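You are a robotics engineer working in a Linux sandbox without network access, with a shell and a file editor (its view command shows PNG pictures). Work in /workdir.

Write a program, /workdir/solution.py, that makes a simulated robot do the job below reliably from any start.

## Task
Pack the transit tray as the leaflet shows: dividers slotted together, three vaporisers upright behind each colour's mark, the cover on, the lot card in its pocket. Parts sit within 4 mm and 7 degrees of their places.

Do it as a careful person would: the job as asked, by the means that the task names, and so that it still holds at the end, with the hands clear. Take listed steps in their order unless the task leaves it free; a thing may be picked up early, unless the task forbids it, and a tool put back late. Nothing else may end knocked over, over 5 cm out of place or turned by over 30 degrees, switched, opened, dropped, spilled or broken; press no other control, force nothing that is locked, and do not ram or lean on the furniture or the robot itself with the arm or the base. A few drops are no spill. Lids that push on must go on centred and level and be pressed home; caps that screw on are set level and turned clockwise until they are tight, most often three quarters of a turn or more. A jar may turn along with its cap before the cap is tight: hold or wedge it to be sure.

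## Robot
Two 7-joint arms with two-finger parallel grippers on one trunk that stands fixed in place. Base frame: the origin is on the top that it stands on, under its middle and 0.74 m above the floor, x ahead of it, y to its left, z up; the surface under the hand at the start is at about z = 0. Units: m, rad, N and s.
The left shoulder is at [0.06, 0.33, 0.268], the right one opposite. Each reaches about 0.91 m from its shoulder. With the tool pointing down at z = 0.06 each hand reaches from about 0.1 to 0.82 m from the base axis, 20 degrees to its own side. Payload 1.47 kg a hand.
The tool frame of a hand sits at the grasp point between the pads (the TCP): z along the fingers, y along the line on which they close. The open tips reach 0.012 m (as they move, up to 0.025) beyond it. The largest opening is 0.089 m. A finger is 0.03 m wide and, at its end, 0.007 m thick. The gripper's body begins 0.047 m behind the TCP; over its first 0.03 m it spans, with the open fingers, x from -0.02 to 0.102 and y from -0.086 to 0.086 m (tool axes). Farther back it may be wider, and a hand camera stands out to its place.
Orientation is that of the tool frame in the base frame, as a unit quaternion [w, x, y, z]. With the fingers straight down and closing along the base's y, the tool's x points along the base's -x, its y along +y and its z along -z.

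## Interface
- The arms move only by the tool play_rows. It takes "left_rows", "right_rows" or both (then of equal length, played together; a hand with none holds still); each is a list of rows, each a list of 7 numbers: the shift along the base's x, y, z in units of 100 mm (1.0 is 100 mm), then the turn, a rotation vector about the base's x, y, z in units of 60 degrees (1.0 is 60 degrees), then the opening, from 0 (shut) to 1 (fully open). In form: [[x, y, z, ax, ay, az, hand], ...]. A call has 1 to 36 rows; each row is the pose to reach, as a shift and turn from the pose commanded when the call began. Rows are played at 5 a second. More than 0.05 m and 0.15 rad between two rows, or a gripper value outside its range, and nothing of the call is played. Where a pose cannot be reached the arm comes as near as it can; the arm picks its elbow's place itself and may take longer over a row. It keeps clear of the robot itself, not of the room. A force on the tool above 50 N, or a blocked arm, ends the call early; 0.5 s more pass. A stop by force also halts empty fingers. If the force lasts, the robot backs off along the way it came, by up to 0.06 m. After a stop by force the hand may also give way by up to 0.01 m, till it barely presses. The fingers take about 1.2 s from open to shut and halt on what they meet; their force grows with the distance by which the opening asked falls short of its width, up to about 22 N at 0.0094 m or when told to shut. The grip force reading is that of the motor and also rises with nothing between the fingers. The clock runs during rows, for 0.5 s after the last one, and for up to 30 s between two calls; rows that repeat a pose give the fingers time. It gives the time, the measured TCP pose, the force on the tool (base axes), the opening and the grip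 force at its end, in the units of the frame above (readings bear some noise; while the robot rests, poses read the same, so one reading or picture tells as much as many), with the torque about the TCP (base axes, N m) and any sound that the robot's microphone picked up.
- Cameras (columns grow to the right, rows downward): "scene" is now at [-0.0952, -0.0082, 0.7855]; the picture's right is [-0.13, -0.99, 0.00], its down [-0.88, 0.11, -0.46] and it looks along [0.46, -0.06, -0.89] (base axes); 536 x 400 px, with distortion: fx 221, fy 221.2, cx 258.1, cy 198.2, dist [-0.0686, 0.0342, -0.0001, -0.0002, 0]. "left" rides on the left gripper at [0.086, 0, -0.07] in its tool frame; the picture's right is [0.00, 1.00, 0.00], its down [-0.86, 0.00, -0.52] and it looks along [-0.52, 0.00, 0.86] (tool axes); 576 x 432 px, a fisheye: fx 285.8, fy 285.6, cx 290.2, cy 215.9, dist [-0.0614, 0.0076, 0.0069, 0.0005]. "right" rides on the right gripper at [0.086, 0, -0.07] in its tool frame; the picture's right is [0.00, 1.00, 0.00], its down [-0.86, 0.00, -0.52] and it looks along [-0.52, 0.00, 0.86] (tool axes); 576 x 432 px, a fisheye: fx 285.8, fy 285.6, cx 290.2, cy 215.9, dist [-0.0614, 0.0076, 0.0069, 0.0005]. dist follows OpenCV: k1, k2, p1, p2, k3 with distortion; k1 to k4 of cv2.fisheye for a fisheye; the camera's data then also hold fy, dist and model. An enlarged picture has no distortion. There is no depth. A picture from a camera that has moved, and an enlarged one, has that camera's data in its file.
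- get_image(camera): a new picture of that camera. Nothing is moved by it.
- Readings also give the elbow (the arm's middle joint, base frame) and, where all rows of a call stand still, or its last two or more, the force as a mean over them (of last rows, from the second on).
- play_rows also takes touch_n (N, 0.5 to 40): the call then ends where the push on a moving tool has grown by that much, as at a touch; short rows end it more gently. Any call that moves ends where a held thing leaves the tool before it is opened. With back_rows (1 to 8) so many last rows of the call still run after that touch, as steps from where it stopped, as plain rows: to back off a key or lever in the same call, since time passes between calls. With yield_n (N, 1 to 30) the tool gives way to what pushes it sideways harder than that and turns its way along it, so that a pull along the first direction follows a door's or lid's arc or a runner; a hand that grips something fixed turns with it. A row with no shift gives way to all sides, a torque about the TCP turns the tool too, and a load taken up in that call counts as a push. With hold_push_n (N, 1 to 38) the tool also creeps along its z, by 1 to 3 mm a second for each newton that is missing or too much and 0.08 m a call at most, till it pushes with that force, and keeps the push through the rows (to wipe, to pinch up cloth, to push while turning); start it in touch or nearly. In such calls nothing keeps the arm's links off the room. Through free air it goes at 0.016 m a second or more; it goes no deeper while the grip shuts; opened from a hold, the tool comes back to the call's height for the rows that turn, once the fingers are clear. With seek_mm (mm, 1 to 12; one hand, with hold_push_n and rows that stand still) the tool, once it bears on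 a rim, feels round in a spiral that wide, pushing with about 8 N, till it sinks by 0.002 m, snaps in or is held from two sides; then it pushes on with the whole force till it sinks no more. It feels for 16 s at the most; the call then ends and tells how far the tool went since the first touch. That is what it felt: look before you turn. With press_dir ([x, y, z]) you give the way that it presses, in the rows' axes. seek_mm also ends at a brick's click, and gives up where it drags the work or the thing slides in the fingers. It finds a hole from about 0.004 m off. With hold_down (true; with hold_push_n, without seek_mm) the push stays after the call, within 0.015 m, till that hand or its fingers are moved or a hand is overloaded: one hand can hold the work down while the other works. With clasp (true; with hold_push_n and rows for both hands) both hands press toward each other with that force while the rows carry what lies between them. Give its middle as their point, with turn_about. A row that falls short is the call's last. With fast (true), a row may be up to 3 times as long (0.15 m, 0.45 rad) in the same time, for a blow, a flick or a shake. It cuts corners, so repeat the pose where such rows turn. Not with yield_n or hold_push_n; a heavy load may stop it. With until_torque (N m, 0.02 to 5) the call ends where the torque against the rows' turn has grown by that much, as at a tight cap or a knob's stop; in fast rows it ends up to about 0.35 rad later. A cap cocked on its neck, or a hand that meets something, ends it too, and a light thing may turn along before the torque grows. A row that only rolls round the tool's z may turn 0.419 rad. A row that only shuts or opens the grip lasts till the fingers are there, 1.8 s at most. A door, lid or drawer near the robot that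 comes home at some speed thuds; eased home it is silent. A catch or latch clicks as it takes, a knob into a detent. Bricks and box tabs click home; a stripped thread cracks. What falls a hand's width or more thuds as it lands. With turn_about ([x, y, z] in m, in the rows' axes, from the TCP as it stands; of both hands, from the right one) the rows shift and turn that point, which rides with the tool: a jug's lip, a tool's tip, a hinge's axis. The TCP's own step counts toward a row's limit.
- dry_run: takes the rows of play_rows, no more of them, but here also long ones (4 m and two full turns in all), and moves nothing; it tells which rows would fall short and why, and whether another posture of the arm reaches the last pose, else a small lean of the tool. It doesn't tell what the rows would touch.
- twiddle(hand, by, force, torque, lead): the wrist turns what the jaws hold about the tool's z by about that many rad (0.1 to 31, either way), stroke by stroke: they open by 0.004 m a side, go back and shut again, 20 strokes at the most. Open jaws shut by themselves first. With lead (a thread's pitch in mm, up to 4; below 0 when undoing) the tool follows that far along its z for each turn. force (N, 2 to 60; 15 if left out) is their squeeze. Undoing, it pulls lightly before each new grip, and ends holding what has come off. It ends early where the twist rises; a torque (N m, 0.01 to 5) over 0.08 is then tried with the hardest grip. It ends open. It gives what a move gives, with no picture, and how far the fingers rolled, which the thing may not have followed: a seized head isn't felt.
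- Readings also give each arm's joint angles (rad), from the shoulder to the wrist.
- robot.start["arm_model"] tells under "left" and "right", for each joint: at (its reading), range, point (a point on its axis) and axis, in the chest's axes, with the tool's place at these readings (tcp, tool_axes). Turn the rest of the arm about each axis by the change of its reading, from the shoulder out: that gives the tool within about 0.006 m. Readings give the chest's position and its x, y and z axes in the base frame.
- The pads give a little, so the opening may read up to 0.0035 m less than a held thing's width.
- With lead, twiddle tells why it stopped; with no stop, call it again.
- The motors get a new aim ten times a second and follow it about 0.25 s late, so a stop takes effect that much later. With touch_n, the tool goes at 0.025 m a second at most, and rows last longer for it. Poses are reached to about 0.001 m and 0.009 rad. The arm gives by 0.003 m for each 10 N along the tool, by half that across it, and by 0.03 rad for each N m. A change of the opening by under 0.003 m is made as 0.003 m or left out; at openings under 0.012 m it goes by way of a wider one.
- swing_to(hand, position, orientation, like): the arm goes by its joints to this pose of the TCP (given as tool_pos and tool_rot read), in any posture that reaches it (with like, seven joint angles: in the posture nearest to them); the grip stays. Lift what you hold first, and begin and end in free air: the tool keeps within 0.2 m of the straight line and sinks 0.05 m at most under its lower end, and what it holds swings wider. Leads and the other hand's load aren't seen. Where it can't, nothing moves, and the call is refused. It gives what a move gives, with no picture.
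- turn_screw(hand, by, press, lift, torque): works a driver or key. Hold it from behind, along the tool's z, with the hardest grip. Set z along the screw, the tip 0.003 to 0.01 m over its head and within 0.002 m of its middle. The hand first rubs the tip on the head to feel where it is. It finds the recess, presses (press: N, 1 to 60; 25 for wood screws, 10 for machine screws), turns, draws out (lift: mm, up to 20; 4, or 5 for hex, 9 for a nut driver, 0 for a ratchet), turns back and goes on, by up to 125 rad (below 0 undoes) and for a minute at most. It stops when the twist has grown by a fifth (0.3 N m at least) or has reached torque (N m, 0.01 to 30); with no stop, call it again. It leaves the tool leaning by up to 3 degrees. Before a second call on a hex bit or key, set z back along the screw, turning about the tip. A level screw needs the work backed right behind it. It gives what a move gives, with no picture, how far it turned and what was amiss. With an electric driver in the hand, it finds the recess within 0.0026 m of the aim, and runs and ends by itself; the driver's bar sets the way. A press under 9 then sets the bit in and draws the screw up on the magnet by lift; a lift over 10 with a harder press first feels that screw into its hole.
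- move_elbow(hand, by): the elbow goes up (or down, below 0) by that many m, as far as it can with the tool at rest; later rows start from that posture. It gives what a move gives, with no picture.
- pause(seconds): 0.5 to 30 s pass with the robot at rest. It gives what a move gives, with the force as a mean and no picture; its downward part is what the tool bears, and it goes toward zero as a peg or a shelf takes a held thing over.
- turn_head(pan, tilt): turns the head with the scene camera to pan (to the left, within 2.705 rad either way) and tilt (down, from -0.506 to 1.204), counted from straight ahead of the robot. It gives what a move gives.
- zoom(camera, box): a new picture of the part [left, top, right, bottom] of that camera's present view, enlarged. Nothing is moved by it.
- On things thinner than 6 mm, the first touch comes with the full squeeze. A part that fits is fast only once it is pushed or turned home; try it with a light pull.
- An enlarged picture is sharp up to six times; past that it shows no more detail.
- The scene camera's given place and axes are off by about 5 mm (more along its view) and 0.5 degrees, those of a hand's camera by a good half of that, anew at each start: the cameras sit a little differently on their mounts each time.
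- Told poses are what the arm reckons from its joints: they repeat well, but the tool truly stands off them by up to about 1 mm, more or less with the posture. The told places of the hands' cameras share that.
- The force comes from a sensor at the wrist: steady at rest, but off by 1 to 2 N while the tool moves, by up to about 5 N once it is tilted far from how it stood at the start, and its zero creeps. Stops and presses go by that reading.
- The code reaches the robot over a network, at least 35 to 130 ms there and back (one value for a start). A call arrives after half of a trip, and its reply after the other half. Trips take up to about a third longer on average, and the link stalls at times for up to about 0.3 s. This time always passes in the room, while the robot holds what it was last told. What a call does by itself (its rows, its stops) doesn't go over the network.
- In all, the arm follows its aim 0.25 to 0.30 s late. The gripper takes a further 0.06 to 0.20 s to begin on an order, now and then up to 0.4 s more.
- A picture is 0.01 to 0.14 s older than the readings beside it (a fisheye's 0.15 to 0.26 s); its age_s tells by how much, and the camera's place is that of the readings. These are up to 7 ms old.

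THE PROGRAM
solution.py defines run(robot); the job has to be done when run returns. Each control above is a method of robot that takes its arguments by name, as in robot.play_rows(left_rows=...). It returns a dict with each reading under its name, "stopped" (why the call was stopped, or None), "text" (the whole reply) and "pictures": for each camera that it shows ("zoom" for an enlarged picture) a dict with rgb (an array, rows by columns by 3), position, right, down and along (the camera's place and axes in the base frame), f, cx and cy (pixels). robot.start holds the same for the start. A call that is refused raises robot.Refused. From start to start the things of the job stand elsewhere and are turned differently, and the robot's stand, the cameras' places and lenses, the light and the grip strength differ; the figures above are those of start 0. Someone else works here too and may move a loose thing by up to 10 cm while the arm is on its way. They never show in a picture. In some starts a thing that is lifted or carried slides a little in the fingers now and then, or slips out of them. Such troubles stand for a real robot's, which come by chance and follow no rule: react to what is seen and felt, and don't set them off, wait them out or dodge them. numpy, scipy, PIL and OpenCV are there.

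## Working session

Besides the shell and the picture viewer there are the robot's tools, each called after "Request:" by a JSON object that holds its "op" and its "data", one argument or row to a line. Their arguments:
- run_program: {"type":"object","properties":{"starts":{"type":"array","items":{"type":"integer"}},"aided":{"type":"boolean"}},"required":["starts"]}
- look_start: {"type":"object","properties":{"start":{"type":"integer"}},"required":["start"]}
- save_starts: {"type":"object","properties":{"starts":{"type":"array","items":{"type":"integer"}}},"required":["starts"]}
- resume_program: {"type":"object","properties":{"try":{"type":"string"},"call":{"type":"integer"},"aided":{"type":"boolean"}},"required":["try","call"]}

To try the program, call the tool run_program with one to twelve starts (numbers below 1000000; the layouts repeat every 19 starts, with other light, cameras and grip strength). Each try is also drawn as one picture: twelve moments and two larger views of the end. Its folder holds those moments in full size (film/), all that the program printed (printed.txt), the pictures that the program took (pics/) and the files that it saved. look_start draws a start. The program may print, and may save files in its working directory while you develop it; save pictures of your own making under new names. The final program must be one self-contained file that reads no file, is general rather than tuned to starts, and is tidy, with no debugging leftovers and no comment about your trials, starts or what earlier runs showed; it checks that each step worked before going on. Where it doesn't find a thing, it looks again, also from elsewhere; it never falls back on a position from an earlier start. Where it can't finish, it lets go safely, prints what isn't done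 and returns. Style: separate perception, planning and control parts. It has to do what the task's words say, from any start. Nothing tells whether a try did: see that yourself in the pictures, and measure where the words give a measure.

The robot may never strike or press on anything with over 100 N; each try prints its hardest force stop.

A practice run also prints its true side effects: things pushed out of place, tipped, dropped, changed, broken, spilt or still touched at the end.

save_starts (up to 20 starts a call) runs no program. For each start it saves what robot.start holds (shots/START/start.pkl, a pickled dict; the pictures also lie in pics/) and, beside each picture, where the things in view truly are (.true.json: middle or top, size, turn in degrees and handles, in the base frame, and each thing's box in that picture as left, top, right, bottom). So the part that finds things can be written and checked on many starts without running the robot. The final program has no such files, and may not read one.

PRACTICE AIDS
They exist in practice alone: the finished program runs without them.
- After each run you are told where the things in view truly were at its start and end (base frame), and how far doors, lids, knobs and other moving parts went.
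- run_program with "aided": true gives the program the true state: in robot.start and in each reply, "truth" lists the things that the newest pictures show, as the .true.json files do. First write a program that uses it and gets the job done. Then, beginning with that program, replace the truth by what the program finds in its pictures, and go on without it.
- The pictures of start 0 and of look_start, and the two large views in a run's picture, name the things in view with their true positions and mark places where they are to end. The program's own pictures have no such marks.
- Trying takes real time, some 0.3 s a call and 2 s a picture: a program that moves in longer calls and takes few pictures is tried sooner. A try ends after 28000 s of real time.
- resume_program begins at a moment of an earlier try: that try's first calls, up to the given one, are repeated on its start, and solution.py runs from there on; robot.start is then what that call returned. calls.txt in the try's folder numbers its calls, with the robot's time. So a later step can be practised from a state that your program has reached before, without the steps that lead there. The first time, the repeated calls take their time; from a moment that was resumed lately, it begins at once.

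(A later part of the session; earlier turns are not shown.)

View /workdir/v/m.jpg

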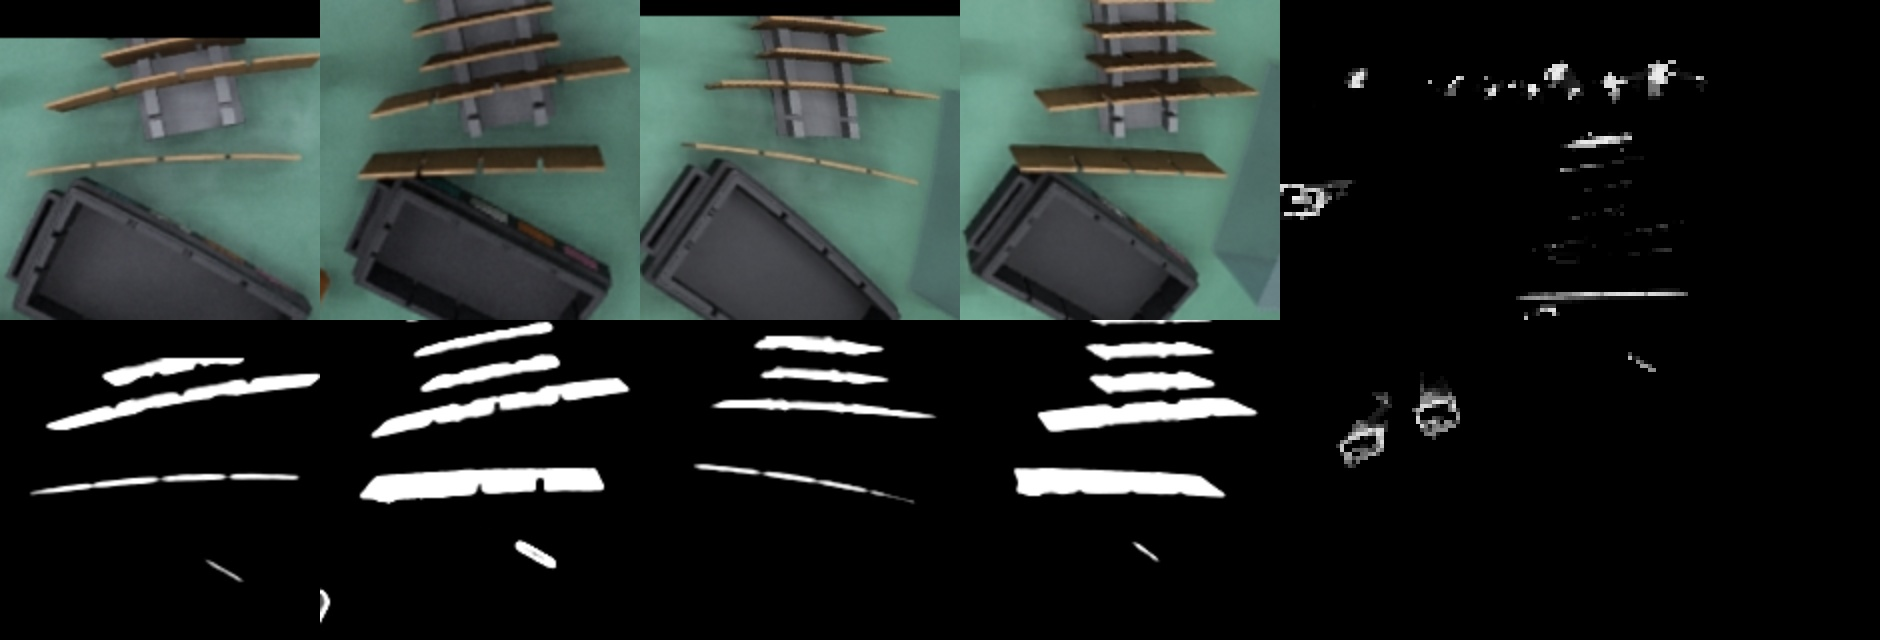

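```bash
cd /workdir && wc -l src/*.py && cat src/a_head.py src/b_shapes.py
```

```text
   133 src/a_head.py
   256 src/b_shapes.py
   464 src/c_see.py
   167 src/c_stray.py
   346 src/d_plan.py
   128 src/d_rescue.py
   171 src/e_arm.py
   472 src/f_job.py
   133 src/z_dev.py
  2270 total
"""Packs the transit tray: dividers, vaporisers, cover and lot card.

Lengths are in millimetres and angles in radians; poses are 4 x 4 matrices in
the robot's base frame. The frame of a part sits in the middle of its
underside, with x along its long side and z up. The frame of the tray has x
towards the card pocket; its colour marks are on the -y wall.
"""
import itertools
from collections import namedtuple
from dataclasses import dataclass

import cv2
import numpy as np
from scipy.ndimage import map_coordinates
from scipy.optimize import least_squares
from scipy.spatial.transform import Rotation


# =============================================================================
# Geometry
# =============================================================================

def shift(x=0.0, y=0.0, z=0.0):
    pose = np.eye(4)
    pose[:3, 3] = x, y, z
    return pose


def turn(x=0.0, y=0.0, z=0.0):
    """The pose that turns by a rotation vector."""
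    pose = np.eye(4)
    pose[:3, :3] = cv2.Rodrigues(np.array([x, y, z], float))[0]
    return pose


def nudge(twist):
    """The pose for a shift (three numbers) and a rotation vector (three more)."""
    return shift(*twist[:3]) @ turn(*twist[3:])


def on_table(x, y, yaw, z=0.0):
    return shift(x, y, z) @ turn(z=yaw)


def inverse(pose):
    return np.linalg.inv(pose)


def moved(pose, points):
    return np.asarray(points, float) @ pose[:3, :3].T + pose[:3, 3]


def heading(pose):
    return np.arctan2(pose[1, 0], pose[0, 0])


def wrap(angle):
    return (angle + np.pi) % (2 * np.pi) - np.pi


def rotation_between(start, end):
    """The rotation vector, in base axes, that turns one pose into another."""
    return Rotation.from_matrix(end[:3, :3] @ start[:3, :3].T).as_rotvec()


def distance(a, b):
    return np.linalg.norm(a[:3, 3] - b[:3, 3])


def ramp(value, low, high):
    return np.clip((value - low) / (high - low), 0.0, 1.0)


def around(reach, step):
    """Evenly spaced values from -reach to reach."""
    return np.arange(-int(reach / step), int(reach / step) + 1) * step


class Box(namedtuple("Box", "pose low high")):
    """A solid block between two corners in the frame of a pose."""

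    def at(self, pose):
        return Box(pose @ self.pose, self.low, self.high)

    def lattice(self, count=2):
        axes = [np.linspace(a, b, count) for a, b in zip(self.low, self.high)]
        return moved(self.pose, list(itertools.product(*axes)))

    def gap(self, points):
        """The distance of each point from the block, negative inside it."""
        local = moved(inverse(self.pose), points)
        beyond = np.maximum(self.low - local, local - self.high)
        return np.linalg.norm(np.maximum(beyond, 0), axis=1) + np.minimum(beyond.max(1), 0)

    def entry(self, eye, points):
        """How far along the way from the eye to each point the block begins; inf off its side."""
        back = inverse(self.pose)
        start = moved(back, eye)
        ray = moved(back, points) - start
        ray[ray == 0] = 1e-9
        first, second = (self.low - start) / ray, (self.high - start) / ray
        enter, leave = np.minimum(first, second).max(1), np.maximum(first, second).min(1)
        return np.where((enter < leave) & (leave > 0), enter, np.inf)


def block(x, y, z):
    """A Box from three ranges; a single number stands for a range about zero."""
    ranges = np.array([(-r, r) if np.isscalar(r) else r for r in (x, y, z)], float)
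    return Box(np.eye(4), ranges[:, 0], ranges[:, 1])


def hidden(points, eye, boxes):
    out = np.zeros(len(points), bool)
    for box in boxes:
        out |= box.entry(eye, points) < 1
    return out


def separation(some, others):
    """The least gap between two sets of blocks, negative where they overlap."""
    def measures(boxes):
        return (np.array([moved(b.pose, (b.low + b.high) / 2) for b in boxes]),
                np.array([b.pose[:3, :3].T for b in boxes]), np.array([(b.high - b.low) / 2 for b in boxes]))

    if not some or not others:
        return np.inf
    (p, u, a), (q, v, b) = measures(some), measures(others)
    u, v = np.broadcast_arrays(u[:, None], v[None])
    crossed = np.cross(u[:, :, :, None], v[:, :, None]).reshape(len(p), len(q), 9, 3)
    ways = np.concatenate([u, v, crossed / np.maximum(np.linalg.norm(crossed, axis=-1), 1e-3)[..., None]], 2)
    gaps = (abs(ways @ (p[:, None] - q[None])[..., None]) - abs(ways @ u.swapaxes(2, 3)) @ a[:, None, :, None]
            - abs(ways @ v.swapaxes(2, 3)) @ b[None, :, :, None])[..., 0]
    return np.where(np.linalg.norm(ways, axis=-1) > 0.99, gaps, -np.inf).max(2).min()
# =============================================================================
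# The things of the job and the hand
# =============================================================================

PITCH_X, PITCH_Y = 42.6, 28.6           # of the tray's cells
FLOOR, LEDGE, RIM = 3.5, 23.4, 37.8     # heights of the tray
GROOVE_TOP = 35.0                       # where the grooves' mouths narrow to their width
POCKET_X, POCKET_TOP = 103.5, 21.6
RACK_FLOOR, RACK_PITCH = 3.9, 24.0
COLOURS = ("pink", "orange", "white", "teal")

FINGERTIP = 24.7                        # beyond the TCP, at narrow openings
FULL_OPENING = 88.8
POINT_DOWN = turn(x=np.pi)              # tool z down, hand camera towards +x
CAMERA_MOUNT = shift(86.0, 0.0, -70.0) @ turn(y=-0.5439) @ turn(z=np.pi / 2)


class Shape:
    """The edges of a rigid thing as sample points, and the blocks that fill it."""

    def __init__(self):
        self.points, self.tangents, self.facing = (np.zeros((0, 3)) for _ in range(3))
        self.columns, self.solids = [], []

    def add(self, points, tangents, facing):
        self.points = np.vstack([self.points, points])
        self.tangents = np.vstack([self.tangents, np.broadcast_to(tangents, points.shape)])
        self.facing = np.vstack([self.facing, np.broadcast_to(facing, points.shape)])

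    def line(self, start, end, step=4.0, facing=(0, 0, 0)):
        """A straight edge; with facing, it shows only from that side."""
        start, span = np.array(start, float), np.subtract(end, start)
        count = max(1, round(np.linalg.norm(span) / step))
        self.add(start + np.outer((np.arange(count) + 0.5) / count, span),
                 span / np.linalg.norm(span), facing)

    def frame(self, x, y, z, corner, step=4.0):
        """The four straight sides of a level rectangle."""
        (x0, x1), (y0, y1) = x, y
        for side in (y0, y1):
            self.line((x0 + corner, side, z), (x1 - corner, side, z), step)
        for side in (x0, x1):
            self.line((side, y0 + corner, z), (side, y1 - corner, z), step / 2)

    def ring(self, a, b, radius, z, slope, step=1.5):
        """A level rounded rectangle under a face whose normal rises by slope."""
        points, normals = rounded_outline(a, b, radius, step)
        self.add(np.c_[points, np.full(len(points), z)],
                 np.c_[-normals[:, 1], normals[:, 0], np.zeros(len(points))],
                 np.c_[normals * np.cos(slope), np.full(len(points), np.sin(slope))])

    def column(self, a, b, radius, z0, z1, step=2.0):
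        """An upright rounded prism, whose outline depends on where it is seen from."""
        self.columns.append((rounded_outline(a, b, radius, 0.3)[0], np.arange(z0, z1, step)))

    def seen_from(self, eye):
        """The edge points that show from a place in the thing's frame, with tangents."""
        shows = ((eye - self.points) * self.facing).sum(1) >= 0
        points, tangents = [self.points[shows]], [self.tangents[shows]]
        for outline, heights in self.columns:
            ray = outline - eye[:2]
            bearing = np.arctan2(ray[:, 0] * eye[1] - ray[:, 1] * eye[0], -ray @ eye[:2])
            if np.ptp(bearing) < 2.0:
                for limb in outline[[bearing.argmin(), bearing.argmax()]]:
                    points.append(np.c_[np.tile(limb, (len(heights), 1)), heights])
                    tangents.append(np.tile([0.0, 0.0, 1.0], (len(heights), 1)))
        points, tangents = np.vstack(points), np.vstack(tangents)
        ray = eye - points
        ray /= np.linalg.norm(ray, axis=1, keepdims=True)
        shows = ~hidden(points + 0.3 * ray, eye, self.solids) & (abs((ray * tangents).sum(1)) < 0.97)
        return points[shows], tangents[shows]


def rounded_outline(a, b, radius, step):
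    """Points round a rounded rectangle and their outward normals."""
    points, normals = [], []
    for quarter, (sx, sy) in enumerate([(1, 1), (-1, 1), (-1, -1), (1, -1)]):
        centre = np.array([sx * (a - radius), sy * (b - radius)])
        count = max(1, round(radius * np.pi / 2 / step))
        for angle in (quarter + (np.arange(count) + 0.5) / count) * np.pi / 2:
            normals.append(np.array([np.cos(angle), np.sin(angle)]))
            points.append(centre + radius * normals[-1])
        angle = (quarter + 1) * np.pi / 2
        normal = np.array([np.cos(angle), np.sin(angle)])
        length = 2 * ((a, b)[quarter % 2] - radius)
        count = round(length / step)
        for along in (np.arange(count) + 0.5) * length / max(count, 1):
            normals.append(normal)
            points.append(centre + radius * normal + along * np.array([-normal[1], normal[0]]))
    return np.array(points), np.array(normals)


def between_notches(half_length, notches, half_width):
    """The stretches of an edge that its notches leave."""
    ends = [-half_length] + [n + s * half_width for n in notches for s in (-1, 1)] + [half_length]
    return list(zip(ends[::2], ends[1::2]))


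def tray_shape(dividers=()):
    """The tray, with the crests of the dividers in it, each given as a kind and a pose."""
    shape = Shape()
    for (kind, seat), side in itertools.product(dividers, (-1, 1)):
        for a, b in between_notches(kind.half[0], (-PITCH_X, 0.0, PITCH_X) if kind is LONG else (), 4.0):
            shape.line(*moved(seat, [(end, side * kind.half[1], kind.height + 0.1) for end in (a, b)]),
                       6.0 if kind is LONG else 3.0)
    x, y = 83.9, 41.6
    grooves_x, grooves_y = (-PITCH_X, 0.0, PITCH_X), (-PITCH_Y / 2, PITCH_Y / 2)
    for side in (-1, 1):
        for z in (RIM, FLOOR):
            for a, b in between_notches(x - 1.5, grooves_x, 5.0):
                shape.line((a, side * y, z), (b, side * y, z), 6.0)
            for a, b in between_notches(y - 1.5, grooves_y, 5.0):
                shape.line((side * x, a, z), (side * x, b, z), 3.0)
        for edge in (-1.7, 1.7):
            for groove in grooves_x:
                shape.line((groove + edge, side * y, 8), (groove + edge, side * y, 34), 6.0)
            for groove in grooves_y:
                shape.line((side * x, groove + edge, 8), (side * x, groove + edge, 34), 6.0)
        for out, z, outside in ((7.0, RIM, 1), (8.1, RIM - 1.1, -1)):      # the rim's chamfer
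            shape.line((-x, side * (y + out), z), (x, side * (y + out), z), 6.0, (0, side * outside, 0))
            shape.line((side * (x + out), -y, z), (side * (x + out), y, z), 3.0, (side * outside, 0, 0))
    for z in (0.0, LEDGE):
        shape.frame((-96.5, 96.5), (-54.2, 54.2), z, 6.0)
    for side in (-1, 1):
        shape.line((98, side * 36.2, POCKET_TOP), (108, side * 36.2, POCKET_TOP), 2.0)
    shape.line((110.8, -33, POCKET_TOP), (110.8, 33, POCKET_TOP), 2.0)
    shape.line((110.5, -33, 0), (110.5, 33, 0), 2.0)
    for side in (-1, 1):
        shape.solids += [
            block(sorted((side * (x + 0.3), side * 91.0)), 48.7, (-5, RIM - 0.3)),
            block(91.0, sorted((side * (y + 0.3), side * 48.7)), (-5, RIM - 0.3)),
            block(sorted((side * (x + 0.3), side * 96.2)), 53.9, (-5, LEDGE - 0.3)),
            block(96.2, sorted((side * (y + 0.3), side * 53.9)), (-5, LEDGE - 0.3))]
    shape.solids += [block(90.0, 50.0, (-5, FLOOR - 0.3)),
                     block((96.0, 110.2), 35.8, (-5, POCKET_TOP - 0.3))]
    return shape


def plate_shape(length, thickness, height, slots=(), slots_up=True):
    shape = Shape()
    x, y = length / 2, thickness / 2
    upper, lower = (slots, ()) if slots_up else ((), slots)
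    for side in (-1, 1):
        for a, b in between_notches(x - 1.0, upper, 4.0):
            shape.line((a, side * y, height), (b, side * y, height), 4.0)
        for a, b in between_notches(x - 2.0, lower, 4.0):
            shape.line((a, side * y, 0), (b, side * y, 0), 4.0, facing=(0, side, 0))
        shape.line((side * x, -0.7, height), (side * x, 0.7, height), 0.14)
        shape.line((side * x, -0.7, 0), (side * x, 0.7, 0), 0.2, facing=(side, 0, 0))
        for slot in upper:
            shape.line((slot + side * 3.2, -0.6, height), (slot + side * 3.2, 0.6, height), 0.3)
        for face in (-y, y):
            shape.line((side * x, face, 4), (side * x, face, height - 1), 3.0)
            for slot in slots:
                z0, z1 = (26, height - 3) if slots_up else (3, 20)
                shape.line((slot + side * 1.7, face, z0), (slot + side * 1.7, face, z1), 2.5, facing=(0, face, 0))
    shape.solids = [block(x - 0.1, y - 0.1, (0.1, height - 0.1))]
    return shape


def vaporiser_shape():
    shape = Shape()
    up = np.pi / 2
    shape.ring(4.05, 1.45, 1.44, 109.3, up, 0.6)        # the slot in the mouthpiece
    shape.ring(10.0, 4.0, 3.5, 109.3, up)
    shape.ring(11.3, 5.3, 5.0, 96.9, 0.0)
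    shape.ring(18.6, 11.8, 9.0, 91.2, 0.8)
    for z in (71.7, 77.0):                              # the band
        shape.ring(19.0, 12.0, 9.0, z, 0.0)
    shape.ring(19.0, 12.0, 9.0, 0.8, 0.0)
    shape.column(19.0, 12.0, 9.0, 6.0, 90.0, 3.0)
    shape.column(11.3, 5.3, 5.0, 99.0, 107.5, 1.5)
    shape.solids = [block(18.6, 5.0, (0.5, 90.5)), block(12.0, 11.6, (0.5, 90.5)),
                    block(16.1, 9.1, (0.5, 90.5)), block(9.5, 3.8, (90, 109.0))]
    return shape


def load_shape():
    """The mouthpieces of a full tray, which show through the cover when the tray does not."""
    shape, one = Shape(), Shape()
    one.ring(4.05, 1.45, 1.44, FLOOR + 109.3, np.pi / 2, 1.0)
    for column, row in itertools.product((-1.5, -0.5, 0.5, 1.5), (-1, 0, 1)):
        shape.add(one.points + (column * PITCH_X, row * PITCH_Y, 0), one.tangents, one.facing)
    return shape


def cover_shape():
    shape = Shape()
    shape.frame((-95.5, 95.5), (-53.2, 53.2), 95.7, 5.0)
    for side in (-1, 1):
        shape.line((-90, side * 53.2, 0), (90, side * 53.2, 0), facing=(0, side, 0))
        shape.line((side * 95.5, -48, 0), (side * 95.5, 48, 0), facing=(side, 0, 0))
    shape.ring(28.0, 8.0, 6.2, 119.2, np.pi / 2, 3.0)   # the handle
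    shape.ring(28.0, 8.0, 6.2, 99.0, 0.0, 3.0)
    shape.column(28.0, 8.0, 6.2, 101.0, 117.0)
    shape.solids = [block(26.0, 6.0, (99.0, 119.0))]
    return shape


# half: half the size along x and y; grip_z: the height of the fingertips on
# the part; width: its thickness there.
Kind = namedtuple("Kind", "name shape half height grip_z width")
LONG = Kind("long divider", plate_shape(175.8, 2.6, 46.0, (-PITCH_X, 0.0, PITCH_X)),
            (87.9, 1.3), 46.0, 20.0, 2.6)
SHORT = Kind("short divider", plate_shape(91.2, 2.6, 46.0, (-PITCH_Y / 2, PITCH_Y / 2), False),
             (45.6, 1.3), 46.0, 29.0, 2.6)
CARD = Kind("lot card", plate_shape(60.0, 2.4, 52.0), (30.0, 1.2), 52.0, 45.0, 2.4)
VAPORISER = Kind("vaporiser", vaporiser_shape(), (19.0, 12.0), 109.3, 99.0, 10.6)
COVER = Kind("cover", cover_shape(), (95.5, 53.2), 119.2, 103.0, 16.0)
TRAY, LOAD = tray_shape(), load_shape()
TRAY_BLOCK = block((-97, 111), 55, (0, 50))
RACK_BLOCKS = [block(x, (-15, 135), (0, z)) for x, z in ((34, RACK_FLOOR), ((-28, -20), 18), ((20, 28), 18))]
LEAFLET = block(165, (0, 80), (0, 300)).at(shift(y=150) @ turn(x=-0.52))    # leans back behind the rack
BENCH = block(2000, 2000, (-100, 0))
RACK_ORDER = (LONG, LONG, SHORT, SHORT, SHORT, CARD)


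def slot(rack, index):
    return rack @ shift(0, index * RACK_PITCH, RACK_FLOOR)


def bulk(kind, margin=0.0):
    """Blocks that enclose a part."""
    x, y = kind.half[0] + margin, kind.half[1] + margin
    if kind is VAPORISER:
        return [block(x, y, (0, 94.0 + margin)), block(11.3 + margin, 5.3 + margin, (90, 109.3 + margin))]
    if kind is COVER:
        return [block(x, y, (0, 99.0 + margin)), block(28 + margin, 8 + margin, (90, 119.2 + margin))]
    return [block(x, y, (0, kind.height))]


def middle_of(kind, pose):
    return moved(pose, (0, 0, kind.height / 2))


def fingertip(opening):
    """How far the fingers, which swing on links, reach beyond the TCP."""
    return FINGERTIP - 54.7 + np.sqrt(54.7 ** 2 - max(0.0, opening / 2 - 9.4) ** 2)


def hand_blocks(opening):
    """Blocks that enclose the fingers, their links and the palm, in the tool frame."""
    gap, tip = opening / 2, fingertip(opening)
    blocks = [block(24.0, 52.0, (-77, -46))]
    for side in (-1, 1):
        blocks += [block(16.5, sorted((side * gap, side * (gap + 7))), (tip - 43, tip + 0.7)),
                   block(11.0, sorted((side * gap, side * (gap + 13.5))), (tip - 43, tip - 7)),
                   block(11.0, sorted((side * (gap - 1), side * (gap + 20))), (-50, tip - 41)),
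                   block(11.0, sorted((side * gap, side * (gap + 50))), (-75, tip - 52))]
    return blocks


WRIST_BLOCKS = [block(40.0, 54.0, (-210, -77)), block((68, 112), 20.0, (-110, -62)),
                block((-59, -30), 22.0, (-123, -78))]
```

```bash
cd /workdir && cat src/c_stray.py
```

```text
# =============================================================================
# Perception: parts that have fallen and lie anyhow
# =============================================================================

Setting = namedtuple("Setting", "known alike")      # blocks: of all known things, of those of one colour


def paint(kind, colour):
    """The name of a part's colour."""
    return colour if kind is VAPORISER else {CARD.name: "yellow", COVER.name: "blue"}.get(kind.name, "brown")


def painted_points(kind):
    """Points that fill the coloured bulk of a part."""
    x, y = kind.half
    if kind is VAPORISER:
        across = [(-x + 2, 0), (x - 2, 0), (-8, -y + 2), (8, -y + 2), (-8, y - 2), (8, y - 2)]
        points = [(*spot, z) for spot in across for z in (2, 9, 20, 32, 44, 56, 66, 82, 88)]
        points += [(u, 0, z) for u in (-8, 8) for z in (99, 103, 107)]
    elif kind is COVER:
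        points = block(24, 6, (101, 117)).lattice(4)
    else:
        points = [(u, 0, z) for u in np.linspace(1.5 - x, x - 1.5, 14) for z in (1.5, kind.height - 1.5)]
        points += [(u, 0, z) for u in (1.5 - x, -0.7 * x, 0.15 * x, 0.7 * x, x - 1.5)
                   for z in np.linspace(7, kind.height - 7, 6)]
    return np.array(points, float)


class Hull:
    """For each cell of a region, how well the views that reach it agree on a part's colour (-1 to 1).

    Known blocks hide what lies behind them, and those that are alike in
    colour account for the pixels that they cover.
    """

    def __init__(self, views, kind, colour, setting, region, cell):
        self.low, self.cell, self.eyes = region.low, cell, np.array([view.eye for view in views])
        self.kind, self.centre = kind, painted_points(kind).mean(0)
        self.points = painted_points(kind) - self.centre
        xs, ys, zs = (np.arange(a, b, cell) for a, b in zip(region.low, region.high))
        votes, weights = np.zeros((2, len(zs), len(xs), len(ys)), np.float32)
        for view in views:
            depth = view.depth(view.hand + setting.known)
            evidence = 2 * view.colour(paint(kind, colour)) - 1
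            evidence[(view.depth(setting.alike) < FAR) & (evidence > 0)] = 0.0
            for k, z in enumerate(zs):
                grid = np.stack(np.meshgrid(xs, ys, [z], indexing="ij"), -1)[:, :, 0]
                pixels, span = view.project(grid), np.linalg.norm(grid - view.eye, axis=-1)
                weight = (span < sample(depth, pixels) + 2) * view.lens.covers(pixels, 2) * (250.0 / span) ** 3
                votes[k] += weight * sample(evidence, pixels)
                weights[k] += weight
        self.values = np.moveaxis(votes / (weights + 0.06), 0, -1)

    def blobs(self, count):
        """The middles of patches of the colour that are about as large as a part."""
        filled = ramp(self.values, 0.25, 0.55)
        near, wide = (cv2.GaussianBlur(filled.max(2), (0, 0), size / self.cell, borderType=cv2.BORDER_REPLICATE)
                      for size in (14.0, 45.0))
        mass, cells = near - 1.3 * wide, np.moveaxis(np.indices(near.shape), 0, -1)
        for _ in range(count):
            if mass.max() < 0.06:
                break
            peak = np.unravel_index(mass.argmax(), mass.shape)
            apart = np.linalg.norm(cells - peak, axis=-1) * self.cell
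            yield self.low + self.cell * np.r_[peak, filled[apart < 25].sum(0).argmax()]
            mass[apart < 60] = 0.0

    def fill(self, turns, centres):
        """How well the part fills the colour at these turns and places, the better the more of it shows."""
        spots = turns @ self.points.T + centres[..., None]
        cells = np.moveaxis((spots - self.low[:, None]) / self.cell, -2, 0)
        inside = map_coordinates(self.values, cells, order=1, cval=-1.0) - ramp(spots[..., 2, :], 0.0, -4.0)
        sights = self.eyes - centres.reshape(-1, 3).mean(0)
        spans, faces = np.linalg.norm(sights, axis=1), 1.0 / (np.ptp(self.points, axis=0) + 3.0)
        shown = np.average(abs(sights / spans[:, None] @ turns) @ faces, -1, spans ** -3) / faces.max()
        return inside.mean(-1) * shown ** 0.3

    def score(self, pose):
        return float(self.fill(pose[None, :3, :3], moved(pose, [self.centre]))[0])

    def lay(self, near, walkers=40):
        """Distinct poses near a point at which the part fills the colour best, the best first."""
        dice, each = np.random.default_rng(0), np.arange(walkers)
        turns, centres = np.tile(np.eye(3), (walkers, 1, 1)), near + dice.normal(size=(walkers, 3)) * (14, 14, 8)
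        for stride in np.r_[3.0, 1.0, np.geomspace(0.6, 0.015, 22)]:
            steps = dice.normal(size=(walkers, 100, 6)) * stride * np.linspace(0, 1, 100)[:, None]
            spins = Rotation.from_rotvec(steps[..., 3:].reshape(-1, 3)).as_matrix().reshape(walkers, -1, 3, 3)
            tried = spins @ turns[:, None], centres[:, None] + steps[..., :3] * min(40.0, 20.0 / stride)
            merit = self.fill(*tried)
            turns, centres = (value[each, merit.argmax(1)] for value in tried)
        kept = []
        for k in np.argsort(-merit.max(1)):
            if all(np.linalg.norm(centres[k] - centres[j]) > 8 or abs((turns[k] * turns[j]).sum(0)).min() < 0.96
                   for j in kept):
                kept.append(k)
        return [shift(*centres[k]) @ turn(*Rotation.from_matrix(turns[k]).as_rotvec()) @ shift(*-self.centre)
                for k in kept]


def spot_strays(views, kind, colour, setting, tray):
    """Rough poses at which a fallen part may lie, the likeliest first."""
    region = block((0, 640), (tray[1, 3] - 400, tray[1, 3] + 520), (0, 150))
    hull = Hull(views, kind, colour, setting, region, 4.0)
    poses = []
    for pose in sorted((hull.lay(blob, 16)[0] for blob in hull.blobs(10)), key=lambda pose: -hull.score(pose)):
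        if hull.score(pose) > 0.2 and all(
                np.linalg.norm(middle_of(kind, pose) - middle_of(kind, other)) > 20 for other in poses):
            poses.append(pose)
    return poses


def turned_over(kind, pose, *rotation):
    """The pose of a part that is turned about its middle."""
    return pose @ shift(z=kind.height / 2) @ turn(*rotation) @ shift(z=-kind.height / 2)


def fit_lying(views, kind, guess, clutter):
    """The pose of a part in any attitude, by its edges."""
    def pose(p):
        return turned_over(kind, guess @ shift(*p[:3]), *p[3:])

    values, qualities = settle(views, kind.shape, lambda p, v: inverse(v.camera) @ pose(p),
                               (4.0, 4.0, 4.0, 0.12, 0.12, 0.12), clutter, first=(5.0, 4.0, 3.0))
    return Fit(pose(values), np.mean(qualities))


def lettering(views, card):
    """The contrast that the views in front of a card show where its lettering should be."""
    spots, contrast = block(22, (-1.2, -1.2), (27, 45)).at(card).lattice(12), 0.0
    for view in views:
        shown = spots[~hidden(spots, view.eye, view.hand)]
        if moved(inverse(card), view.eye)[1] < -25.0 and len(shown) > len(spots) / 2:
            light = np.log(sample(view.smooth, view.project(shown)[None])[..., 1])
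            contrast = max(contrast, np.percentile(light, 80) - np.percentile(light, 15))
    return contrast


def locate(views, kind, colour, guess, setting):
    """The exact pose of a part near a rough one, from close views."""
    points = painted_points(kind)
    centre, reach = moved(guess, points.mean(0)), np.ptp(points, axis=0).max() / 2 + 35
    region = Box(np.eye(4), np.maximum(centre - reach, (-FAR, -FAR, -2.5)), centre + reach)
    hull = Hull(views, kind, colour, setting, region, 2.5)
    starts = [guess] + hull.lay(centre)[:5]
    if kind is COVER:
        handle = moved(starts[1], hull.centre) - hull.centre
        starts = [on_table(*handle[:2], heading(starts[1]) + yaw, handle[2]) for yaw in around(0.1, 0.05)]
    elif kind is not CARD:
        starts += [turned_over(kind, start, np.pi) for start in starts]
    fits = [fit_lying(views, kind, start, setting.known) for start in starts]
    pose, quality = max(fits, key=lambda fit: fit.quality * (hull.score(fit.pose) + 0.1))
    ways = [pose] + [turned_over(kind, pose, *np.pi * axis) for axis in np.eye(3)[0 if kind is CARD else 2:]]
    ways.sort(key=lambda way: np.linalg.norm(rotation_between(way, guess)))
    pose = max(ways, key=lambda way: max(lettering(views, way), 0.1)) if kind is CARD else ways[0]
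    return Fit(pose, quality * ramp(hull.score(pose), 0.0, 0.25))


def at_rest(kind, pose):
    """A part's pose with a side flat on the bench, if it's nearly so."""
    axis = abs(pose[2, :3]).argmax()
    up, middle = pose[:3, axis] * np.sign(pose[2, axis]), middle_of(kind, pose)
    flat = (shift(*middle[:2], (*kind.half, kind.height / 2)[axis]) @ turn(*np.cross(up, (0, 0, 1)))
            @ shift(*-middle) @ pose)
    corners = bulk(kind)[0].lattice()
    return flat if abs(moved(flat, corners) - moved(pose, corners)).max() < 3.0 else pose
```

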